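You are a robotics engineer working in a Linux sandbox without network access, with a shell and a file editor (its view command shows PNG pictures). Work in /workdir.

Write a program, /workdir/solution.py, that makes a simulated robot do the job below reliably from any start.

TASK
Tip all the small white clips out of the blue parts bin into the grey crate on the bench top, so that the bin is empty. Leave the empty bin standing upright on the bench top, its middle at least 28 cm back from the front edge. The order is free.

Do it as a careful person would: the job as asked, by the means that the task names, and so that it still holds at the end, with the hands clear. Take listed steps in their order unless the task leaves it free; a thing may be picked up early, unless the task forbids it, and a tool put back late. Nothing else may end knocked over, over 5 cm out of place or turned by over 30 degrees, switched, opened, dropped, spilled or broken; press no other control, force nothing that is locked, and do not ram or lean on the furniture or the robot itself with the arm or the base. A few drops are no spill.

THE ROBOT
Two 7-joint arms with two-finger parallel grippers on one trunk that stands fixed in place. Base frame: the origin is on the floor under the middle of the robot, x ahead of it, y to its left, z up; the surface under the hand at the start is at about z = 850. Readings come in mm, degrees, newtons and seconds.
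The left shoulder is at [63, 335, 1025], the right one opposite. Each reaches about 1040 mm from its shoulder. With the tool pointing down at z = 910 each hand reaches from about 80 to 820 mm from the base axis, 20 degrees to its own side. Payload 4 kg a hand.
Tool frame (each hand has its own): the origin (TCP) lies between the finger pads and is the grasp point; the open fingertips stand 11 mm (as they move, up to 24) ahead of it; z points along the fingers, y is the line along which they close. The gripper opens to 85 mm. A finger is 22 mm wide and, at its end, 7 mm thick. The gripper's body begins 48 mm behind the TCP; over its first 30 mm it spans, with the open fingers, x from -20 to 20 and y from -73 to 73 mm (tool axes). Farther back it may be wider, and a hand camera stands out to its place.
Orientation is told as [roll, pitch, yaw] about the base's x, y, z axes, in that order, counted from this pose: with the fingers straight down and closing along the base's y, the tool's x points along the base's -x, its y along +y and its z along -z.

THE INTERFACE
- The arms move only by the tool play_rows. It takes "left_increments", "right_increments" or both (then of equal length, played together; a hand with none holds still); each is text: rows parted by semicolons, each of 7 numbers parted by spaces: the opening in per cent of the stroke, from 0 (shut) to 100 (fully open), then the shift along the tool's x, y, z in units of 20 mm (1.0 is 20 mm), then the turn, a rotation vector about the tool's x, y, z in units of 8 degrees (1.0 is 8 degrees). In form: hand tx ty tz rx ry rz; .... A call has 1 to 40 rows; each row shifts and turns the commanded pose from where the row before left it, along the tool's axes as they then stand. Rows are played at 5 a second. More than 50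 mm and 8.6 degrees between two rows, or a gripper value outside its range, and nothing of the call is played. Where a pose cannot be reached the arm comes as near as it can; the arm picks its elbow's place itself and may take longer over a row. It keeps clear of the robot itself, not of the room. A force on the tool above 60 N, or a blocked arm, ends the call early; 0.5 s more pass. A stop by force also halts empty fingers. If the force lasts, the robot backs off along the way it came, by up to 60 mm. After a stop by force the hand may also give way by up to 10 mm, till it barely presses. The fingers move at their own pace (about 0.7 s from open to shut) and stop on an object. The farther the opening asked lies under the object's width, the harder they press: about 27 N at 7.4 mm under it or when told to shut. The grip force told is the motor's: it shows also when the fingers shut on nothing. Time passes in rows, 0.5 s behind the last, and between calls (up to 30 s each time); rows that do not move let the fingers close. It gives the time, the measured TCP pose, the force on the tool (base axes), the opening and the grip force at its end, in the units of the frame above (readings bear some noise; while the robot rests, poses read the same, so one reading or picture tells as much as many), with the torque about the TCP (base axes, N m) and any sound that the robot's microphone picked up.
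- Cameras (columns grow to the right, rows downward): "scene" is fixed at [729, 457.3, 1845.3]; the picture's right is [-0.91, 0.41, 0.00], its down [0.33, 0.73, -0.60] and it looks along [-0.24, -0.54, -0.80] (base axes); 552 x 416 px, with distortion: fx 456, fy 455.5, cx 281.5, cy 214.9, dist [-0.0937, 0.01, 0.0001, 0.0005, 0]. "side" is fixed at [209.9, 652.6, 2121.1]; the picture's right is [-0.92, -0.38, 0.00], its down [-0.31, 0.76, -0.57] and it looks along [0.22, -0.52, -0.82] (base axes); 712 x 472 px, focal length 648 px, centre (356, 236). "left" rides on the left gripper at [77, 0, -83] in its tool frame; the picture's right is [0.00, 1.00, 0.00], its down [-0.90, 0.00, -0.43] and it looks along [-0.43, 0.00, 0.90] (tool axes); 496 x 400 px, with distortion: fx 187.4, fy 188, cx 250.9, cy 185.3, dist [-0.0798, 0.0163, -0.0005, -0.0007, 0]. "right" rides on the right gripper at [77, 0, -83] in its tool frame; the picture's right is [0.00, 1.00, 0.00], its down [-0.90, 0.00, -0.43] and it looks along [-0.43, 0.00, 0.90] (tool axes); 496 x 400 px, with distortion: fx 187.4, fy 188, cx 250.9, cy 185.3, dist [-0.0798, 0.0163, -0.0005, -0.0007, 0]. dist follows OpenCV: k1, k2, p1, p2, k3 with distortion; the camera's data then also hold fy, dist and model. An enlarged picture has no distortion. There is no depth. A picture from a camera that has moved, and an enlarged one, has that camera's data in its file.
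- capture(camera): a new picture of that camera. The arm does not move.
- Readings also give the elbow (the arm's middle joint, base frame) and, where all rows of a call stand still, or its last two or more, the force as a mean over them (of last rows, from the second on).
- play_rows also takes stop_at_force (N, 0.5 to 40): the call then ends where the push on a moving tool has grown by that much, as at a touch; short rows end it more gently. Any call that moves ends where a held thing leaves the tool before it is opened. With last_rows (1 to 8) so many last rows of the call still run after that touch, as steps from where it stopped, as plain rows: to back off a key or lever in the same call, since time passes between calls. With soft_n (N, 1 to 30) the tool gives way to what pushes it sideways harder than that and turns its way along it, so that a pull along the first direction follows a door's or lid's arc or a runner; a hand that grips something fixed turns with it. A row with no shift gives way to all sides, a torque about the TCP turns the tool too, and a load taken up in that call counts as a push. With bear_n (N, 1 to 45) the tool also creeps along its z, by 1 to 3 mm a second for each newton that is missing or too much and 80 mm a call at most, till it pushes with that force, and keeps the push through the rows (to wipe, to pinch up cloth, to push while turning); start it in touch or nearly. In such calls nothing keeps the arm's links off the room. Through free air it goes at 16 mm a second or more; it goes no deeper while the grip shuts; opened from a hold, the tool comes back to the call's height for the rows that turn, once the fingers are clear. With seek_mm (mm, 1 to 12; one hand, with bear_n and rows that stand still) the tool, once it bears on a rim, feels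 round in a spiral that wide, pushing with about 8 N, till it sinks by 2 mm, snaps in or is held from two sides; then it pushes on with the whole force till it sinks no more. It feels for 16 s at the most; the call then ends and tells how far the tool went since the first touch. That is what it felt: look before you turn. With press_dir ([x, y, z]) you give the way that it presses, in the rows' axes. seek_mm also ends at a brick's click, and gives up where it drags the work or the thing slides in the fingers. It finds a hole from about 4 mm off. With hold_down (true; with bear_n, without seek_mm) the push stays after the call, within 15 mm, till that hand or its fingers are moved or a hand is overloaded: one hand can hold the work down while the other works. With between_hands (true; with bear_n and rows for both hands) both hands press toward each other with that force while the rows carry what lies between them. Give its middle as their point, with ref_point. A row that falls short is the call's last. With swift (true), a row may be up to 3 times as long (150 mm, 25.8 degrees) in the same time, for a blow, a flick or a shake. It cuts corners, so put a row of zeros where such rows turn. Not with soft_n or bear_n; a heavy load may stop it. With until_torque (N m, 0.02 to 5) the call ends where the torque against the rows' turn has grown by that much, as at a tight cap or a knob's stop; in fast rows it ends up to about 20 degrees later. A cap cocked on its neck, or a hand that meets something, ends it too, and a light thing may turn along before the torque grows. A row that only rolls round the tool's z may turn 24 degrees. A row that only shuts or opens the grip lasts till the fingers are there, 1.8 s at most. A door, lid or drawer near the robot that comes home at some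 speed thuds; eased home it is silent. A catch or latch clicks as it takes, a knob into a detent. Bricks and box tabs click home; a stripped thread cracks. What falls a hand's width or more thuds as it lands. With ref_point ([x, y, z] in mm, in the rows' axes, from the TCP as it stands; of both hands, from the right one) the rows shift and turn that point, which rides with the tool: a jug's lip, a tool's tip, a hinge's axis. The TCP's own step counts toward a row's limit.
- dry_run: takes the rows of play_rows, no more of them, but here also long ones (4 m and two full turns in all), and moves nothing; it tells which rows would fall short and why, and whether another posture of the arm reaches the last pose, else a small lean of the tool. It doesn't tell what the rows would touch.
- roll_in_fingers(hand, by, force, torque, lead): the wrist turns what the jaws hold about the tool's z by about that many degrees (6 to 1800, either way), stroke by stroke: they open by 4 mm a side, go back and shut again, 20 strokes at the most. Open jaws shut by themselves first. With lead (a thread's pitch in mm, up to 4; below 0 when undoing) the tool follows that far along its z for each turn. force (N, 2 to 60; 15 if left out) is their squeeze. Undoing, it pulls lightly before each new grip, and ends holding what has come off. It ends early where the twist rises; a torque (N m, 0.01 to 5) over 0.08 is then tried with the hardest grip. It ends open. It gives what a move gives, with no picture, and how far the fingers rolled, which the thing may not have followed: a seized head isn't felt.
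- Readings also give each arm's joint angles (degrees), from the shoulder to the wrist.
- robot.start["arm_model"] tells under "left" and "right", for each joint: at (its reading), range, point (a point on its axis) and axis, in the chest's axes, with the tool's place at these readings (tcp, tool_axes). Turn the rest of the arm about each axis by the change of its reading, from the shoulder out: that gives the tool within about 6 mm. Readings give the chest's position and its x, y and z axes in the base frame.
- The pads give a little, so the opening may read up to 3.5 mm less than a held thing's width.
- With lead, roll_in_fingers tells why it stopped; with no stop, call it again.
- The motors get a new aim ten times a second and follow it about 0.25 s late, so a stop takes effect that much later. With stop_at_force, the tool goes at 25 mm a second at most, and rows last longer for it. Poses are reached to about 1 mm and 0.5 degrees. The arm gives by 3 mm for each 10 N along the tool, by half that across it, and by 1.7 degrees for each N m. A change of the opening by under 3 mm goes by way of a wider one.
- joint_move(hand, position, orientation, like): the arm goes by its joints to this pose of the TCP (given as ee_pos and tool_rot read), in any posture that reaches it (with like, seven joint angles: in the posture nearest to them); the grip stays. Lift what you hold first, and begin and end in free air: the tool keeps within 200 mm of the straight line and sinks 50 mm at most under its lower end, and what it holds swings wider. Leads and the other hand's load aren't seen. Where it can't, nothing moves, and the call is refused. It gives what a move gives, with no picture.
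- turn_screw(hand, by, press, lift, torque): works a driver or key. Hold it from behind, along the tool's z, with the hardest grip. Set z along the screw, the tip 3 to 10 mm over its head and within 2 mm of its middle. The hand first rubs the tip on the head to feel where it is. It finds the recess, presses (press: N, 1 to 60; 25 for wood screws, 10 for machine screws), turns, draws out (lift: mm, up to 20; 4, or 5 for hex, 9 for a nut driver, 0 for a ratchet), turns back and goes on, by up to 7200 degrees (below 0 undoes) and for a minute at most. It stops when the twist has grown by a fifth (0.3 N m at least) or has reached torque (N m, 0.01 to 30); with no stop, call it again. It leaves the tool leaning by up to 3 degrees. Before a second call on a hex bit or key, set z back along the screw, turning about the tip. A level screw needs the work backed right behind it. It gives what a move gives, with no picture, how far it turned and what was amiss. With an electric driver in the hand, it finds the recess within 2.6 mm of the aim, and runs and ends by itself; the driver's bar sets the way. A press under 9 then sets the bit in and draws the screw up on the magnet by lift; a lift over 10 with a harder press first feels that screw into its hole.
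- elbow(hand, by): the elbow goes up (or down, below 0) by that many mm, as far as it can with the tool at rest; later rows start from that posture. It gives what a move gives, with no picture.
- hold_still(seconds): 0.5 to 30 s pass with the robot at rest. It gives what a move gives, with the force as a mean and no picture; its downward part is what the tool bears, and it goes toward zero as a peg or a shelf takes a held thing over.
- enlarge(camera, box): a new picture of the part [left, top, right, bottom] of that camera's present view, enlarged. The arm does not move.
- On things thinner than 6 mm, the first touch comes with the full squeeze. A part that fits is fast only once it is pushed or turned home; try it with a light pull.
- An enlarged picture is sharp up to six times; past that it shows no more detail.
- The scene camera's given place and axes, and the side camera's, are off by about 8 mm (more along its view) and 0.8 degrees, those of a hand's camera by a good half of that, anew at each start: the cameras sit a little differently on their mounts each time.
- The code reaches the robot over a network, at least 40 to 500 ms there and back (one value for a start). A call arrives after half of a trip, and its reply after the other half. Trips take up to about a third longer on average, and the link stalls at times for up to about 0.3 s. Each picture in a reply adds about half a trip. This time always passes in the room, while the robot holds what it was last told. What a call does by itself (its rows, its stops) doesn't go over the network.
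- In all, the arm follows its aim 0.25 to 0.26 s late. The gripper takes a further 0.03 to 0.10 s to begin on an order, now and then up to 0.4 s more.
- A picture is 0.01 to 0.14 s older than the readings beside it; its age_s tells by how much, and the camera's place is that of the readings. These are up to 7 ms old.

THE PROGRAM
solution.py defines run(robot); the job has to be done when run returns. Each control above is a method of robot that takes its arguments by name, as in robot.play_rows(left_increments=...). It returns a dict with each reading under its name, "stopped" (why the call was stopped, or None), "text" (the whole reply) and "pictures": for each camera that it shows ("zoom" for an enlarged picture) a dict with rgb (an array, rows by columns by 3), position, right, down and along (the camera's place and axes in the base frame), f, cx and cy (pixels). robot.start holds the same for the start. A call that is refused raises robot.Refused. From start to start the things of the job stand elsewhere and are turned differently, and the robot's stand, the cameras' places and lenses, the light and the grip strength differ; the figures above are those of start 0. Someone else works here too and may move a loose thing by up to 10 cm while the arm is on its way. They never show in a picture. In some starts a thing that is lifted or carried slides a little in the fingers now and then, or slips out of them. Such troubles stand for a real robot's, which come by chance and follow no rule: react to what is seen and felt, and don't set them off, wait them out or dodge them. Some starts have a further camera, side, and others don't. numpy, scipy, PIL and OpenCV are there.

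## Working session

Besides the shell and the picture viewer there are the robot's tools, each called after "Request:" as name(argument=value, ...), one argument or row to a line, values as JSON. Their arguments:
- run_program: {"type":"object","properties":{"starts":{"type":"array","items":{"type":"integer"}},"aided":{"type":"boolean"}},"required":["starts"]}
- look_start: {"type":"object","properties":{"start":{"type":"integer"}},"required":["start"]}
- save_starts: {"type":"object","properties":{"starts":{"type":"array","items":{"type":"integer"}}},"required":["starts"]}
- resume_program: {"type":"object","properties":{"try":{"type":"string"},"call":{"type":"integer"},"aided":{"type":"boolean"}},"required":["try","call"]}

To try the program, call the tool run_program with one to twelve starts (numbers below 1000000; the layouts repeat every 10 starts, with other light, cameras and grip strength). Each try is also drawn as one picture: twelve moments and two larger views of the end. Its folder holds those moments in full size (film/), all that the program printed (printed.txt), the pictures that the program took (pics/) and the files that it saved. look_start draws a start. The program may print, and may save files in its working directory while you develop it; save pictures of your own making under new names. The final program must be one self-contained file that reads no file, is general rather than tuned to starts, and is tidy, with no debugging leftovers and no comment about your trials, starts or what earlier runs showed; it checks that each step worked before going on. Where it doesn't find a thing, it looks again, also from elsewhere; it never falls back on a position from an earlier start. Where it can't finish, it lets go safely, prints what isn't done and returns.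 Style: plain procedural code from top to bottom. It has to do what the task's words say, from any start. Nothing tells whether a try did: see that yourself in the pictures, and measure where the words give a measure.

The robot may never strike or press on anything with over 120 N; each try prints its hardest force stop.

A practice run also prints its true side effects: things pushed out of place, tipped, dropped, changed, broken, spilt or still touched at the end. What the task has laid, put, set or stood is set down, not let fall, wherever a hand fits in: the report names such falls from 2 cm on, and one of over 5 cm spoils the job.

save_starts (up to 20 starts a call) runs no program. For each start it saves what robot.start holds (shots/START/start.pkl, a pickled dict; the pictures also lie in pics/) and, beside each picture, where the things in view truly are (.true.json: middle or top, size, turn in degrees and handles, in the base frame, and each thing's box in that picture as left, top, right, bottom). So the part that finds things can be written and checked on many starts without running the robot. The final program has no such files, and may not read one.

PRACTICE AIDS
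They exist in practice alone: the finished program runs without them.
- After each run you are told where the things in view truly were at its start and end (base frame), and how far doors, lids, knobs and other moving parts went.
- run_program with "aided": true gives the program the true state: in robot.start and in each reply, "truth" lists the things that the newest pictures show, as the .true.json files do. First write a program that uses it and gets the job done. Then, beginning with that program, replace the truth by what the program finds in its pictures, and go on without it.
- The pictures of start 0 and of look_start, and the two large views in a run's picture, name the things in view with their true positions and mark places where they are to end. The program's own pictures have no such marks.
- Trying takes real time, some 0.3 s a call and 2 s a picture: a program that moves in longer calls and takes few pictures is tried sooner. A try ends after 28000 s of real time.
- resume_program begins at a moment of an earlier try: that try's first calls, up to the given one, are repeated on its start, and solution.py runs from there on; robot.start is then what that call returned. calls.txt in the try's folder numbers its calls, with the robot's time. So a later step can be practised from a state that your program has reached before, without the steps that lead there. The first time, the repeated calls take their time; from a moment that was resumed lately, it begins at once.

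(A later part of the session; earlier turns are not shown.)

```bash
cd /workdir && sed -n 400,800p solution.py
```

```text
def bin_match(views, evidences, pose):
    """The blue pixels that a bin at this pose would cover, less the others."""
    masks = [outline(view, apply(pose, FACES)) for view in views]
    return sum((evidence[part] * mask).sum() for evidence, (mask, part) in zip(evidences, masks))


def bin_agreement(views, evidences, pose):
    """How well the bin's outline and the blue in and around it agree: 1 where they are the same."""
    both = either = whole = 0
    for view, evidence in zip(views, evidences):
        mask, part = outline(view, apply(pose, FACES))
        drawn = np.zeros(evidence.shape, bool)
        drawn[part] = mask
        blue = ndimage.binary_fill_holes(evidence > 0)
        both += (drawn & blue).sum()
        either += (ndimage.maximum_filter(drawn, 25) & blue | drawn & (evidence < 0)).sum()
        whole += drawn.sum()
    return both / max(either, whole / 2, 500)


def find_bin(views, bench):
    """The pose of the bin, upright on the bench, from its outline. None if that fits nowhere."""
    evidences = [bin_evidence(view, bench) for view in views]
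    xs, ys = np.arange(60.0, 700.0, 10.0), np.arange(-650.0, 651.0, 10.0)
    votes = sum(ndimage.uniform_filter(sample(view, evidence, apply(bench, grid(xs, ys, z))), 13)
                for view, evidence in zip(views, evidences) for z in (10.0, 50.0, 90.0))
    i, j = np.unravel_index(votes.argmax(), votes.shape)
    x, y, _ = apply(bench, [(xs[i], ys[j], 0)])[0]

    def score(place):
        return bin_match(views, evidences, standing(*place))

    rough = sorted((climb(score, (x, y, yaw), (16, 16, 12), 2) for yaw in range(0, 360, 45)), key=lambda fit: -fit[0])
    starts = rough[0][1], rough[1][1], rough[0][1] + [0, 0, 180]
    pose = standing(*max((climb(score, start, (6, 6, 4), 4) for start in starts), key=lambda fit: fit[0])[1])
    return pose if bin_agreement(views, evidences, pose) > 0.7 else None


def find_crate(views, bench):
    """The crate's pose, from the edges that its rim makes in the plane of the rim. None if they fit nowhere."""
    cell = 3.0
    xs, ys = np.arange(-60.0, 850.0, cell), np.arange(-800.0, 801.0, cell)
    points, edges = apply(bench, grid(xs, ys, CRATE[2] - 6)), []
    for view in views:
        plain = ndimage.minimum_filter((np.abs(view["blue"]) < 0.1) & (view["grey"] > 0.2), 3).astype(np.float32)
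        dx, dy = np.nan_to_num(np.gradient(sample(view, np.log(view["grey"] + 0.1), points, np.nan)))
        slope = np.hypot(dx, dy) + 1e-6
        weight = sample(view, plain, points) / (slope + 0.03) / slope
        edges.append(np.dstack([weight * (dx * dx - dy * dy), weight * 2 * dx * dy]))
    field = cv2.GaussianBlur(np.mean(edges, 0).astype(np.float32), (0, 0), 1.3)
    a, b = np.round((CRATE[:2] / 2 - 9) / cell).astype(int)
    square = grid(np.arange(-290.0, 291.0), np.arange(-290.0, 291.0), 0)
    best, crate = 0.47, None
    for yaw in np.arange(0, 180, 2.5):
        cells = apply(standing(len(xs) / 2, len(ys) / 2, yaw), square).astype(np.float32)
        across = cv2.remap(field @ turn(UP, 2 * yaw)[:2, 0], cells[..., 1], cells[..., 0], cv2.INTER_LINEAR)
        ends = np.maximum(cv2.blur(across, (2 * b - 8, 5)), 0) ** 0.5
        sides = np.maximum(cv2.blur(-across, (5, 2 * a - 8)), 0) ** 0.5
        total = (np.roll(ends, a, 0) + np.roll(ends, -a, 0) + np.roll(sides, b, 1) + np.roll(sides, -b, 1)) / 4
        if total.max() > best:
            x, y, _ = cells.reshape(-1, 3)[total.argmax()] * cell + [xs[0], ys[0], 0]
            best, crate = total.max(), bench @ standing(x, y, yaw, 0)
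    return crate


def shows_clips(view, bin_pose):
    """Whether a pale patch with blue all round it lies on the bin's floor."""
    blue = view["blue"] > 0.17
    pale = (ndimage.binary_fill_holes(blue) & ~blue & (view["grey"] > 0.25)).astype(np.float32)
    floor = grid(np.arange(-116.0, 117.0, 2.0), np.arange(-74.0, 75.0, 2.0), 10.0)
    return ndimage.uniform_filter(sample(view, pale, apply(bin_pose, floor)), 5).max() > 0.5


def floor_pattern(view, bin_pose, margin=0):
    """The light and dark in the plane of the bin's floor, 2 mm to a cell, without the black gripper."""
    xs, ys = (np.arange(-half - margin, half + margin + 1, 2.0) for half in (140, 100))
    floor = apply(bin_pose, grid(xs, ys, 6.0))
    grey = np.log(sample(view, view["grey"], floor) + 0.05)
    lit = ndimage.binary_closing((view["blue"] > 0.3) | (view["grey"] > 0.3), iterations=4)
    shown = ndimage.minimum_filter(sample(view, lit.astype(np.float32), floor), 11) > 0.5
    return np.tanh(15 * (cv2.GaussianBlur(grey, (0, 0), 1) - cv2.GaussianBlur(grey, (0, 0), 4))) * shown


def has_moved(pattern, view, bin_pose):
    """Whether the floor's pattern is found more than 24 mm to one side of where it was."""
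    fits = cv2.matchTemplate(floor_pattern(view, bin_pose, 100), pattern, cv2.TM_CCORR_NORMED)
    return fits.max() > fits[50 - 12:50 + 13, 50 - 12:50 + 13].max() + 0.02


def has_slid(pattern, view, bin_pose):
    """Whether the floor's pattern is found more than 16 mm below where the hand should have lifted it."""
    layers = [floor_pattern(view, raised(bin_pose, -sunk), 20) for sunk in range(0, 45, 4)]
    fits = [cv2.matchTemplate(layer, pattern, cv2.TM_CCORR_NORMED).max() for layer in layers]
    return max(fits) > max(fits[:5]) + 0.02


def clutter_of(views, bench, bin_pose, crate):
    """For each cell of the bench top, from 0 to 1: how much it differs from a pale, colourless, even surface.

    Dark pixels weigh little, as they may be the gripper. Cells that no view shows count as taken, except by the bin.
    """
    points = apply(bench, CELLS)
    total, weights = 0.01 * np.interp(outside_of(bin_pose, points, BIN), (20, 100, 140), (0, 0.2, 1)), 0.01
    for view in views:
        grey = view["grey"]
        odd = (ndimage.morphological_gradient(grey, 4) > 0.11 * grey) | (grey < 0.5)
        odd |= np.ptp(cv2.blur(view["rgb"], (3, 3)), axis=2) > 0.2 * grey
        weight = np.where(grey < 0.5, np.float32(0.03), np.float32(1))
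        for faces in apply(bin_pose, FACES), apply(crate, FACES * CRATE / BIN):
            hidden, part = outline(view, faces)
            weight[part] *= 1 - hidden
        weight = sample(view, ndimage.minimum_filter(weight, 13), points)
        total, weights = total + weight * sample(view, odd.astype(np.float32), points), weights + weight
    return ndimage.grey_closing(total / weights, 13)


# Moving. The dict "now" holds the arms, the latest readings and where things were last seen.

def posture_of(now, hand):
    return np.array(now["readings"][hand + "_joint angles"])


def rows_through(at, poses, opening, step, angle):
    """Rows that lead the tool through the poses, none longer than step or turning by more than angle."""
    rows = []
    for pose in poses:
        shift, twist = (pose - at)[:3, 3], Rotation.from_matrix(at[:3, :3].T @ pose[:3, :3]).as_rotvec(degrees=True)
        count = int(max(norm(shift) / step, norm(twist) / angle)) + 1
        for axes in at[:3, :3] @ turn(twist, np.arange(count) / count):
            rows.append(" ".join(f"{n:.4f}" for n in (opening, *shift @ axes / count / 20, *twist / count / 8)))
        at = pose
    return rows


def play(robot, now, poses, opening, step=30.0, angle=7.0, **options):
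    """Lead the carrying hand through the poses. True if it arrived."""
    hand = now["carrier"]
    rows = rows_through(tool_pose(now["readings"], hand), poses, opening, step, angle)
    for first in range(0, len(rows), 40):
        try:
            now["readings"] = robot.play_rows(**{hand + "_increments": ";".join(rows[first:first + 40])}, **options)
        except robot.Refused:
            return False
        if now["readings"]["stopped"]:
            return False
    return apart(carrier_pose(now), poses[-1]) < 20


def carrier_pose(now):
    return tool_pose(now["readings"], now["carrier"])


def holds(now, widest=FLAT):
    """Whether the bin's wall is between the shut fingers."""
    return 1.3 < now["readings"][now["carrier"] + "_gripper_width"] < widest


def carry(robot, now, poses, **pace):
    """Lead the shut hand through the poses. True if it arrived with the bin's wall between its fingers."""
    return play(robot, now, poses, SHUT, **pace) and holds(now)


def in_reach(robot, now, poses):
    rows = rows_through(carrier_pose(now), poses, SHUT, np.inf, np.inf)
    try:
        return "fall short" not in robot.dry_run(**{now["carrier"] + "_increments": ";".join(rows)})["text"]
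    except robot.Refused:
        return False


def swing_to(robot, now, hand, tool, postures=None):
    """Move a hand by its joints to this pose, in the first posture that the robot accepts. True if it is there."""
    if apart(tool_pose(now["readings"], hand), tool) < 5:
        return True
    if postures is None:
        postures = postures_for(now["arms"][hand], posture_of(now, hand), tool, now["bench"], now["crate"])
    orientation = Rotation.from_matrix(tool[:3, :3] @ DOWN).as_euler("xyz", degrees=True).tolist()
    for posture in postures:
        try:
            now["readings"] = robot.joint_move(hand=hand, position=tool[:3, 3].tolist(), orientation=orientation,
                                               like=posture.tolist())
        except robot.Refused:
            continue
        return apart(tool_pose(now["readings"], hand), tool) < 20
    return False


def look(robot, *cameras):
    return [view_of(robot.capture(camera=c)["pictures"][c], robot.start["pictures"][c]) for c in cameras]


def look_from_afar(robot):
    return look(robot, *(camera for camera in robot.start["pictures"] if camera not in HANDS))


# The steps of the job

def find_things(robot, now):
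    """Find the bench, the bin and the crate: with the hand cameras, else with all, else from other places."""
    bin_pose = crate = None
    for attempt, lookout in enumerate((None, None, (400, 330, 1250), (330, 120, 1300), (440, 200, 1200))):
        for hand in HANDS if lookout else ():
            tool = pointing(np.multiply(lookout, [1, SIDE[hand], 1]), 0, 15)
            swing_to(robot, now, hand, tool, [now["arms"][hand]["at"]])
        now["views"] = look(robot, *HANDS)
        views = now["views"] + (look_from_afar(robot) if attempt else [])
        if now["bench"] is None:
            now["bench"] = find_bench(now["views"])
        if now["bench"] is not None:
            bin_pose = find_bin(views, now["bench"]) if bin_pose is None else bin_pose
            crate = find_crate(views, now["bench"]) if crate is None else crate
        if bin_pose is not None and crate is not None:
            now.update(bin=bin_pose, crate=crate)
            return True
    return False


def watch_crate(robot, now):
    """Look for the crate with the idle hand's camera, else with the fixed ones too. True if it is seen."""
    views = look(robot, now["watcher"])
    crate = find_crate(views, now["bench"])
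    if crate is None:
        crate = find_crate(views + look_from_afar(robot), now["bench"])
    if crate is not None:
        now["crate"] = crate
    return crate is not None


def inspect_bin(robot, now):
    """From over the bin, measure its pose and see whether it is empty. True if it stands where it was expected."""
    views = look(robot, now["carrier"], now["watcher"])
    expected, seen = now["bin"], find_bin(views, now["bench"])
    if seen is None:
        return False
    now["bin"] = seen
    if apart(seen, expected) > 60:
        return False
    now["pattern"] = floor_pattern(views[0], seen)
    now["clutter"] = clutter_of(now["views"] + views[:1], now["bench"], seen, now["crate"])
    now["empty"] = now["tipped"] and not shows_clips(views[0], seen)
    return True


def finished(now):
    """Whether the bin was last seen empty and far enough back."""
    return now["empty"] and depth_of(now["bin"], now["bench"]) >= ACCEPTED_DEPTH


def stand_aside(robot, now):
    """Put the idle hand beside the crate, out of the way, with the crate and the bin in its view."""
    side = SIDE[now["watcher"]]
    for gap, yaw in ((380, 38), (330, 25), (330, 10)):
        place = 340, side * max(round(side * now["crate"][1, 3] + gap, -2), 500), 1300
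        if swing_to(robot, now, now["watcher"], pointing(place, -side * yaw, 45)):
            return True
    return False


def approach(robot, now):
    """Choose a grip and hover over it, anew if the bin is found to stand otherwise. True once it is as expected."""
    hand = now["carrier"]
    for _ in range(2):
        choice = choose_grip(now["arms"][hand], posture_of(now, hand), now["bin"], now["bench"], now["crate"])
        if choice is None:
            print("From where the bin stands, no grip serves to pour.")
            return False
        now["grip"], posture = choice
        if swing_to(robot, now, hand, backed(now["bin"] @ now["grip"], HOVER), [posture]) and inspect_bin(robot, now):
            return True
    return False


def take_hold(robot, now):
    """Feel down over the wall and shut. True if the wall is held and the bin has not moved since the last look."""
    grasp = now["bin"] @ now["grip"]
    if (play(robot, now, [backed(grasp, HOVER / 2)], AJAR) and play(robot, now, [grasp], AJAR, stop_at_force=8)
            and carry(robot, now, [grasp])):
        view, = look(robot, now["carrier"])
        if not has_moved(now["pattern"], view, now["bin"]):
            now["pattern"] = floor_pattern(view, now["bin"])
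            return True
    print("The bin had moved or was missed.")
    let_go(robot, now, backed(grasp, HOVER))
    return False


def lift(robot, now):
    """Lift the bin off the bench, then over the crate's height. If it slides in the fingers, it is put back."""
    for height in (45, CARRY_HEIGHT):
        aim = raised(now["bin"], height)
        lifted = carry(robot, now, [aim @ now["grip"]], step=12)
        if not lifted or has_slid(now["pattern"], *look(robot, now["carrier"]), aim):
            print("The bin slid in the fingers or left them.")
            put_back(robot, now)
            return False
    return True


def let_go(robot, now, hover):
    """Open the fingers where they are, then draw them off to the hovering pose."""
    play(robot, now, [carrier_pose(now)], AJAR)
    play(robot, now, [backed(hover, -HOVER / 2), hover] if carrier_pose(now)[2, 3] < BENCH_Z + 170 else [hover], AJAR)
    play(robot, now, [hover], OPEN)


def pour(robot, now):
    """Tip the held bin out over the crate and bring it back upright. True if it was tipped all the way."""
    if not watch_crate(robot, now):
        return False
    hand, grip, bench, crate, upright = now["carrier"], now["grip"], now["bench"], now["crate"], carrier_pose(now)
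    paths, costs = pours_for(hand, upright @ inv(grip), grip, bench, crate)
    paths = best_paths(now["arms"][hand], posture_of(now, hand), [p @ grip for p in paths], costs, grip, bench, crate)
    path = next((path for path in paths[:8] if in_reach(robot, now, path)), None)
    if path is None:
        return False
    tipped = (carry(robot, now, path[:BRINK + 1]) and watch_crate(robot, now)
              and min(apart(now["crate"] @ standing(0, 0, yaw, 0), crate) for yaw in (0, 180)) < 40
              and carry(robot, now, path[BRINK + 1:], angle=4))
    reached = apart(path, carrier_pose(now)).argmin()
    play(robot, now, [*path[reached::-1], upright], SHUT, step=45, angle=8.4)
    return tipped


def lower(robot, now, down):
    """Lower the bin till it touches, press it level and let go, unless it touched far above the bench top."""
    play(robot, now, [raised(down, -20)], SHUT, step=4, stop_at_force=5)
    touch = carrier_pose(now)
    if touch[2, 3] > down[2, 3] + 50 and holds(now):
        return False
    if holds(now):
        play(robot, now, [touch] * 10, SHUT, bear_n=12, press_dir=(-UP @ touch[:3, :3]).tolist())
    let_go(robot, now, backed(down, HOVER))
    now["bin"] = down @ inv(now["grip"])
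    return True


def put_back(robot, now):
    """From over the place where the bin came from, lower it if it is still in the fingers, and let go."""
    home = now["bin"] @ now["grip"]
    if not (holds(now, ASKEW) and lower(robot, now, home)):
        let_go(robot, now, backed(home, HOVER))


def set_down(robot, now):
    """Stand the bin on the best free place; if none will do, where it came from."""
    hand, grip = now["carrier"], now["grip"]
    for _ in range(3):
        if not holds(now):
            break
        watch_crate(robot, now)
        paths, costs = ways_down(carrier_pose(now) @ inv(grip), grip, now["clutter"], now["bench"], now["crate"])
        paths = best_paths(now["arms"][hand], posture_of(now, hand), paths, costs, grip, now["bench"], now["crate"])
        if not paths:
            break
        over, near, down = paths[0][:3]
        if play(robot, now, [over, near], SHUT) and holds(now, ASKEW) and lower(robot, now, down):
            return
        play(robot, now, [over], SHUT)
        now["clutter"][outside_of(down @ inv(grip), apply(now["bench"], CELLS), BIN) < 0] = 1
    play(robot, now, [raised(now["bin"] @ grip, CARRY_HEIGHT)], SHUT)
    put_back(robot, now)


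def run(robot):
    now = dict(arms={hand: arm_of(robot.start, hand) for hand in HANDS}, readings=robot.start,
               bench=None, tipped=False, empty=False)
    if not find_things(robot, now):
        print("Not done: the bench's edge, the bin or the crate was not found. Nothing was touched.")
        return
    now["carrier"], now["watcher"] = HANDS if now["bin"][1, 3] > now["crate"][1, 3] else HANDS[::-1]

    for _ in range(ROUNDS):
        over_bin = stand_aside(robot, now) and approach(robot, now)
        if over_bin and not finished(now) and take_hold(robot, now) and lift(robot, now):
            if not now["empty"]:
                now["tipped"] |= any(holds(now) and pour(robot, now) for _ in range(3))
            set_down(robot, now)
            inspect_bin(robot, now)

        # Draw back and look at the whole bench again. What is left to do is done in the next round.
        for hand in (now["carrier"], now["watcher"]) if finished(now) else (now["carrier"],):
            swing_to(robot, now, hand, tool_pose(robot.start, hand))
        if not find_things(robot, now):
            print("Not done: the bin is not seen standing on the bench, or the crate is not seen.")
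            return
        if finished(now):
            print(f"Done: the bin is empty and stands {depth_of(now['bin'], now['bench']):.0f} mm from the front edge.")
            return
    print("Not done:", "the bin is too near the front edge." if now["empty"] else "the bin is not seen to be empty.")
```

View /workdir/runs/013_start109/film.png

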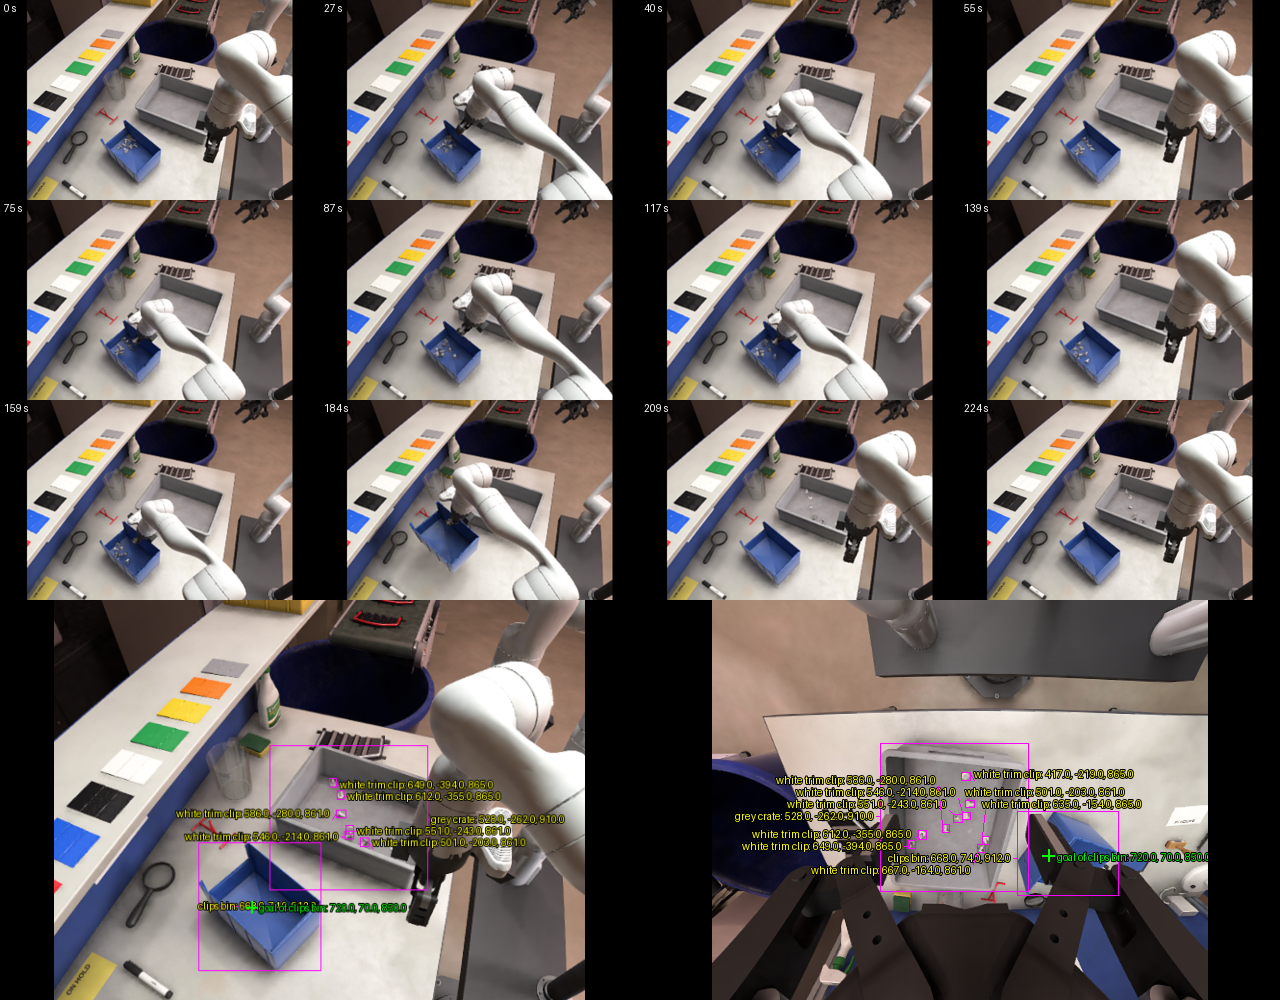

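```bash
cd /workdir && cut -c1-260 runs/013_start109/calls.txt; ls runs/013_start109/pics | tr '\n' ' '
```

```text
1 0.1 s capture
2 0.5 s capture
3 15.8 s joint_move
4 26.5 s joint_move
5 26.8 s capture
6 27.2 s capture
7 28.9 s play_rows
8 33.0 s play_rows
9 34.5 s play_rows
10 34.7 s capture
11 36.4 s play_rows
12 37.7 s play_rows
13 40.5 s play_rows
14 42.6 s play_rows
15 44.4 s play_rows
16 45.9 s play_rows
17 55.1 s joint_move
18 55.4 s capture
19 55.7 s capture
20 58.2 s joint_move
21 68.8 s joint_move
22 69.1 s capture
23 69.5 s capture
24 71.2 s play_rows
25 75.2 s play_rows
26 76.7 s play_rows
27 76.9 s capture
28 78.8 s play_rows
29 79.1 s capture
30 80.5 s play_rows
31 83.3 s play_rows
32 85.5 s play_rows
33 87.2 s play_rows
34 88.7 s play_rows
35 97.9 s joint_move
36 98.2 s capture
37 98.5 s capture
38 110.4 s joint_move
39 110.7 s capture
40 111.0 s capture
41 112.8 s play_rows
42 116.8 s play_rows
43 118.3 s play_rows
44 118.5 s capture
45 120.2 s play_rows
46 121.6 s play_rows
47 124.3 s play_rows
48 126.5 s play_rows
49 128.3 s play_rows
50 129.8 s play_rows
51 139.1 s joint_move
52 139.3 s capture
53 139.7 s capture
54 151.4 s joint_move
55 151.7 s capture
56 152.0 s capture
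57 153.8 s play_rows
58 157.9 s play_rows
59 159.4 s play_rows
60 159.6 s capture
61 161.3 s play_rows
62 161.6 s capture
63 164.3 s play_rows
64 164.6 s capture
65 165.0 s capture
66 166.2 s dry_run
67 170.7 s play_rows
68 170.9 s capture
69 177.4 s play_rows
70 183.7 s play_rows
71 183.9 s capture
72 186.4 s play_rows
73 190.5 s play_rows
74 193.2 s play_rows
75 195.4 s play_rows
76 197.4 s play_rows
77 198.3 s play_rows
78 198.6 s capture
79 198.9 s capture
80 208.6 s joint_move
81 223.5 s joint_move
82 223.7 s capture
83 224.1 s capture
000_left.json 000_left.png 000_right.json 000_right.png 000_scene.json 000_scene.png 000_side.json 000_side.png 001_left.json 001_left.png 002_right.json 002_right.png 007_left.json 007_left.png 008_right.json 008_right.png 013_left.json 013_left.png 024_left.json 024_left.png 025_right.json 025_right.png 029_left.json 029_left.png 030_right.json 030_right.png 035_left.json 035_left.png 037_left.json 037_left.png 047_left.json 047_left.png 048_right.json 048_right.png 051_left.json 051_left.png 052_right.json 052_right.png 057_left.json 057_left.png 067_left.json 067_left.png 068_right.json 068_right.png 071_left.json 071_left.png 072_right.json 072_right.png 077_left.json 077_left.png 079_left.json 079_left.png 081_left.json 081_left.png 082_right.json 082_right.png 086_right.json 086_right.png 090_right.json 090_right.png 098_left.json 098_left.png 099_right.json 099_right.png 104_left.json 104_left.png 105_right.json 105_right.png 
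```

```bash
cd /workdir && cat trace.py; cat tr.sh; ls; ls runs/013_start109/film; python3 - <<'E'
from PIL import Image
ims=[Image.open(f'runs/013_start109/pics/{n}_left.png') for n in ('035','037','077','079')]
w,h=ims[0].size
o=Image.new('RGB',(2*w,2*h))
for i,m in enumerate(ims): o.paste(m,((i%2)*w,(i//2)*h))
o.save('chk109.png')
E
```

```text
# ---- development tracer ----
import pickle as _pk
_job = run
_L = dict(log=[], shots=[], truth=None)
def _thing(n):
    return next((t for t in (_L['truth'] or []) if t['name'] == n), None)
def _note(*a):
    _L['log'].append(' '.join(str(x) for x in a))
class _Spy:
    def __init__(s, r): s.r = r; s.start = r.start; s.Refused = r.Refused; _L['truth'] = r.start.get('truth'); _L['last'] = r.start
    def __getattr__(s, name):
        def call(**k):
            try: rep = getattr(s.r, name)(**k)
            except s.r.Refused as e:
                _note('REFUSED', name, str(e)[:200]); print('REFUSED', name, str(e)[:100]); raise
            if rep.get('truth'): _L['truth'] = rep['truth']
            if 'left_ee_pos' in rep: _L['last'] = rep
            if name in ('capture', 'enlarge'):
                _L['shots'].append(dict(k=k, pics=rep['pictures'], truth=rep.get('truth'), read={a: b for a, b in _L['last'].items() if a not in ('pictures', 'truth', 'arm_model')}, keys=list(rep), stage=_L.get('stage')))
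            elif name == 'dry_run': _note('dry', rep['text'][:150])
            elif name != 'hold_still':
                b = _thing('clips bin')
                _note(name, rep['time'], 'tcp', np.array(rep['left_ee_pos']), 'q', np.array(rep['left_joint angles']), 'w', rep['left_gripper_width'], 'Fz', rep['left_contact_force'][2],
                      b and ('bin', b['centre'], b['yaw'], b['tilt'], 'rel', apply(inv(tool_pose(rep, 'left')), [b['centre']] + b['handles']).round().tolist()), rep['stopped'] or '', rep.get('heard') or '', [a for a in rep if 'reach' in a] or '')
            return rep
        return call
def _wrap(name, show):
    f = globals()[name]
    def g(*a, **k):
        before = _L.get('stage')
        if name in ('pour', 'set_down', 'take_hold', 'lift', 'inspect_bin', 'watch_crate', 'find_things'): _L['stage'] = (before or '') + '/' + name; _note('>', name)
        r = f(*a, **k); _L['stage'] = before; _note('  ', name, show(r, a)); return r
    globals()[name] = g
def _err(n, off):
    def show(r, a):
        t = _thing(n)
        if r is None: print('none:', n)
        if r is None or t is None: return r if r is None else (r[:2, 3], heading(r[:, 0]))
        return 'err', r[:2, 3] - t['centre'][:2], round((heading(r[:, 0]) - t['yaw'] + off + (180 if off else 90)) % (360 if off else 180) - (180 if off else 90), 1)
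    return show
_wrap('find_bin', _err('clips bin', 90)); _wrap('find_crate', _err('grey crate', 0))
_wrap('bin_agreement', lambda r, a: round(r, 2))
for _n in ('shows_clips', 'has_moved', 'has_slid', 'pour', 'set_down', 'take_hold', 'lift', 'stand_aside', 'inspect_bin', 'lower'): _wrap(_n, lambda r, a: r)
for _n in ('watch_crate', 'find_things'): _wrap(_n, lambda r, a: '')
_wrap('best_paths', lambda r, a: (len(r), 'of', len(a[2])))
_wrap('choose_grip', lambda r, a: r and (r[0][:3, 3], r[0][:3, 2] * 100, r[1]))
def run(robot):
    np.set_printoptions(precision=0, suppress=True, linewidth=250)
    try: _job(_Spy(robot))
    finally:
        open('trace.txt', 'w').write('\n'.join(_L['log']) + '\n'); _pk.dump(dict(shots=_L['shots'], start=robot.start), open('shots.pkl', 'wb'))
sed -e 's/np.float64//g; s/array//g; s/ q \[[^]]*\]//; s/  */ /g; s/\.0\b//g; s/stopped in row/STOP row/; s/(left hand): //' $1/trace.txt | grep -v '^ watch\|^> watch\|^ find_things\|^dry every' | cut -c1-${2:-200}
cam.py
dev1.py
dev2.py
drift.pkl
drift2.pkl
e1.py
e10.py
e2.py
e3.py
e4.py
e5.py
e6.py
e7.py
e8.py
e9.py
exp2.py
exp_body.py
kin.py
main.py
main_v8.py
main_v9.py
mc.py
mont.py
ov.py
ov2.py
pics
plan.py
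runs
s1.py
see.py
shots
solution.py
start0
study.py
study2.py
t1.py
t2.py
t3.py
tr.sh
trace.py
tsee.py
v1.py
v2.py
v3.py
v4.py
v5.py
v6.py
00_0s.png
01_27s.png
02_40s.png
03_55s.png
04_75s.png
05_87s.png
06_117s.png
07_139s.png
08_159s.png
09_184s.png
10_209s.png
11_224s.png
```

View /workdir/chk109.png

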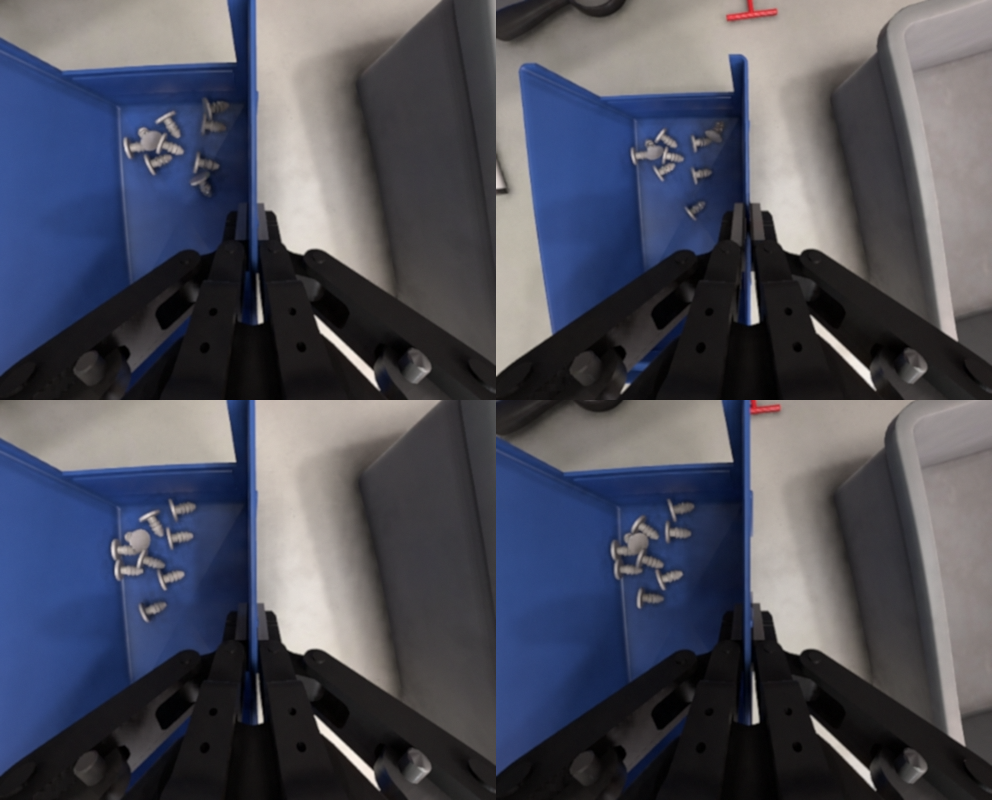

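```bash
cd /workdir && cat > solution.py <<'E'
def run(robot):
    s = robot.start
    print({k: s[k] for k in ('time', 'left_ee_pos', 'left_gripper_width', 'left_contact_force', 'stopped')})
    print(s['text'][-600:])
    r = robot.capture(camera='left')
    print([(t['name'], t['centre'], t.get('tilt')) for t in r.get('truth', []) if 'bin' in t['name']])
E
```

```text
(no output)
```

Request:
resume_program(
  try="013_start109",
  call=11,
  aided=true,
)

```text
start 109: the program ran to its end; ended at 37 s after 1 calls; force stops 0; side effects: clip bin is still touched; picture: runs/014_start109/film.png
truly, at the start (base frame, mm): clips bin middle [668.0, 66.0, 912.0], turned 67.0 degrees; grey crate middle [528.0, -262.0, 910.0], turned -7.0 degrees; white trim clip middle [735.0, -30.0, 861.0], turned 36.0 degrees; white trim clip middle [735.0, 6.0, 861.0], turned -146.0 degrees; white trim clip middle [701.0, -15.0, 861.0], turned -49.0 degrees; white trim clip middle [706.0, 24.0, 861.0], turned 60.0 degrees; white trim clip middle [721.0, -11.0, 861.0], turned 177.0 degrees; white trim clip middle [754.0, 46.0, 861.0], turned 165.0 degrees; white trim clip middle [676.0, 12.0, 861.0], turned -168.0 degrees; white trim clip middle [718.0, 48.0, 861.0], turned -125.0 degrees; white trim clip middle [733.0, 25.0, 861.0], turned -46.0 degrees; checking bench top [720.0, 70.0, 850.0], turned -90.0 degrees
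truly, at the end (base frame, mm): clips bin middle [668.0, 67.0, 913.0], turned 67.0 degrees; grey crate middle [528.0, -262.0, 910.0], turned -7.0 degrees; white trim clip middle [750.0, -9.0, 861.0], turned 142.0 degrees; white trim clip middle [750.0, 44.0, 861.0], turned 0.0 degrees; white trim clip middle [704.0, 22.0, 861.0], turned -60.0 degrees; white trim clip middle [726.0, 66.0, 861.0], turned -170.0 degrees; white trim clip middle [731.0, 4.0, 861.0], turned -179.0 degrees; white trim clip middle [754.0, 68.0, 861.0], turned -81.0 degrees; white trim clip middle [681.0, 43.0, 861.0], turned 115.0 degrees; white trim clip middle [746.0, 79.0, 861.0], turned -10.0 degrees; white trim clip middle [732.0, 50.0, 861.0], turned -79.0 degrees; checking bench top [720.0, 70.0, 850.0], turned -90.0 degrees; red runner middle [910.0, -110.0, 876.0], turned -15.0 degrees; magnifying glass middle [970.0, 120.0, 859.0], turned -86.0 degrees; green colour chip middle [840.0, 8.0, 1309.0], turned -90.0 degrees; yellow colour chip middle [840.0, -70.0, 1309.0], turned -89.0 degrees
{'time': 36.4, 'left_ee_pos': [645.9, -2.6, 990.4], 'left_gripper_width': 13.3, 'left_contact_force': [0.3, -0.5, -2.0], 'stopped': None}
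: 13.3
left_grip_force: 1.5
left_joint angles: [14.3, 42.8, -34.1, 63.8, 30.4, 60.9, -24.7]
left_elbow: [336.9, 268.1, 1337.4]
right_ee_pos: [340.2, -599.8, 1299.7]
right_tool_rot: [-0.2, -45.1, 38.2]
right_contact_force: [0.8, -0.6, -0.3]
right_torque: [0.0, 0.01, 0.01]
right_gripper_width: 85.2
right_grip_force: 0.1
right_joint angles: [64.4, -40.1, 76.9, 58.9, 2.5, 102.7, -121.7]
right_elbow: [-48.0, -576.1, 1350.0]
left joints allow a turn about the tool's z of: [210.0, -190.0]
chest position: [0.3, -0.0, 1024.8]
chest axes: [[1.0, 0.0, -0.0002], [0.0, 1.0, 0.0001], [0.0002, -0.0001, 1.0]]
[('clips bin', [669.0, 67.0, 913.0], 0)]
```

Request:
resume_program(
  try="013_start109",
  call=45,
  aided=true,
)

```text
start 109: the program ran to its end; ended at 120 s after 1 calls; force stops 0; side effects: clip bin is still touched; picture: runs/015_start109/film.png
truly, at the start (base frame, mm): clips bin middle [668.0, 66.0, 912.0], turned 67.0 degrees; grey crate middle [528.0, -262.0, 910.0], turned -7.0 degrees; white trim clip middle [735.0, -30.0, 861.0], turned 36.0 degrees; white trim clip middle [735.0, 6.0, 861.0], turned -146.0 degrees; white trim clip middle [701.0, -15.0, 861.0], turned -49.0 degrees; white trim clip middle [706.0, 24.0, 861.0], turned 60.0 degrees; white trim clip middle [721.0, -11.0, 861.0], turned 177.0 degrees; white trim clip middle [754.0, 46.0, 861.0], turned 165.0 degrees; white trim clip middle [676.0, 12.0, 861.0], turned -168.0 degrees; white trim clip middle [718.0, 48.0, 861.0], turned -125.0 degrees; white trim clip middle [733.0, 25.0, 861.0], turned -46.0 degrees; checking bench top [720.0, 70.0, 850.0], turned -90.0 degrees
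truly, at the end (base frame, mm): clips bin middle [671.0, 69.0, 953.0], turned 68.0 degrees; grey crate middle [528.0, -262.0, 910.0], turned -7.0 degrees; white trim clip middle [761.0, 16.0, 903.0], turned 161.0 degrees; white trim clip middle [753.0, 55.0, 901.0], turned -42.0 degrees; white trim clip middle [710.0, 48.0, 902.0], turned 180.0 degrees; white trim clip middle [725.0, 73.0, 900.0], turned 179.0 degrees; white trim clip middle [741.0, 31.0, 902.0], turned 166.0 degrees; white trim clip middle [757.0, 76.0, 900.0], turned -72.0 degrees; white trim clip middle [679.0, 75.0, 901.0], turned -19.0 degrees; white trim clip middle [755.0, 90.0, 899.0], turned -24.0 degrees; white trim clip middle [730.0, 60.0, 901.0], turned 166.0 degrees; checking bench top [720.0, 70.0, 850.0], turned -90.0 degrees; red runner middle [910.0, -110.0, 876.0], turned -15.0 degrees; magnifying glass middle [970.0, 120.0, 859.0], turned -86.0 degrees; green colour chip middle [840.0, 8.0, 1309.0], turned -90.0 degrees; marker pen middle [850.0, 300.0, 859.0], turned -10.0 degrees
{'time': 119.5, 'left_ee_pos': [644.9, 3.1, 990.0], 'left_gripper_width': 2.9, 'left_contact_force': [0.3, 0.0, -3.7], 'stopped': None}
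r_width: 2.9
left_grip_force: 21.7
left_joint angles: [13.7, 42.3, -34.4, 65.0, 30.8, 60.4, -25.8]
left_elbow: [334.9, 272.1, 1339.4]
right_ee_pos: [340.1, -600.1, 1300.2]
right_tool_rot: [0.1, -44.9, 24.9]
right_contact_force: [0.6, -0.5, -0.2]
right_torque: [-0.01, 0.0, -0.01]
right_gripper_width: 85.2
right_grip_force: 0.1
right_joint angles: [52.1, -35.5, 73.5, 67.8, -0.3, 92.5, -127.6]
right_elbow: [-81.0, -526.1, 1370.0]
left joints allow a turn about the tool's z of: [220.0, -190.0]
chest position: [0.2, 0.1, 1024.8]
chest axes: [[1.0, 0.0, -0.0001], [0.0, 1.0, 0.0], [0.0001, 0.0, 1.0]]
[('clips bin', [671.0, 70.0, 954.0], 3)]
```

```bash
cd /workdir && cp main.py solution.py && cmp solution.py runs/013_start109/solution.py && echo restored; ls runs | tail -3
```

```text
restored
013_start109
014_start109
015_start109
```

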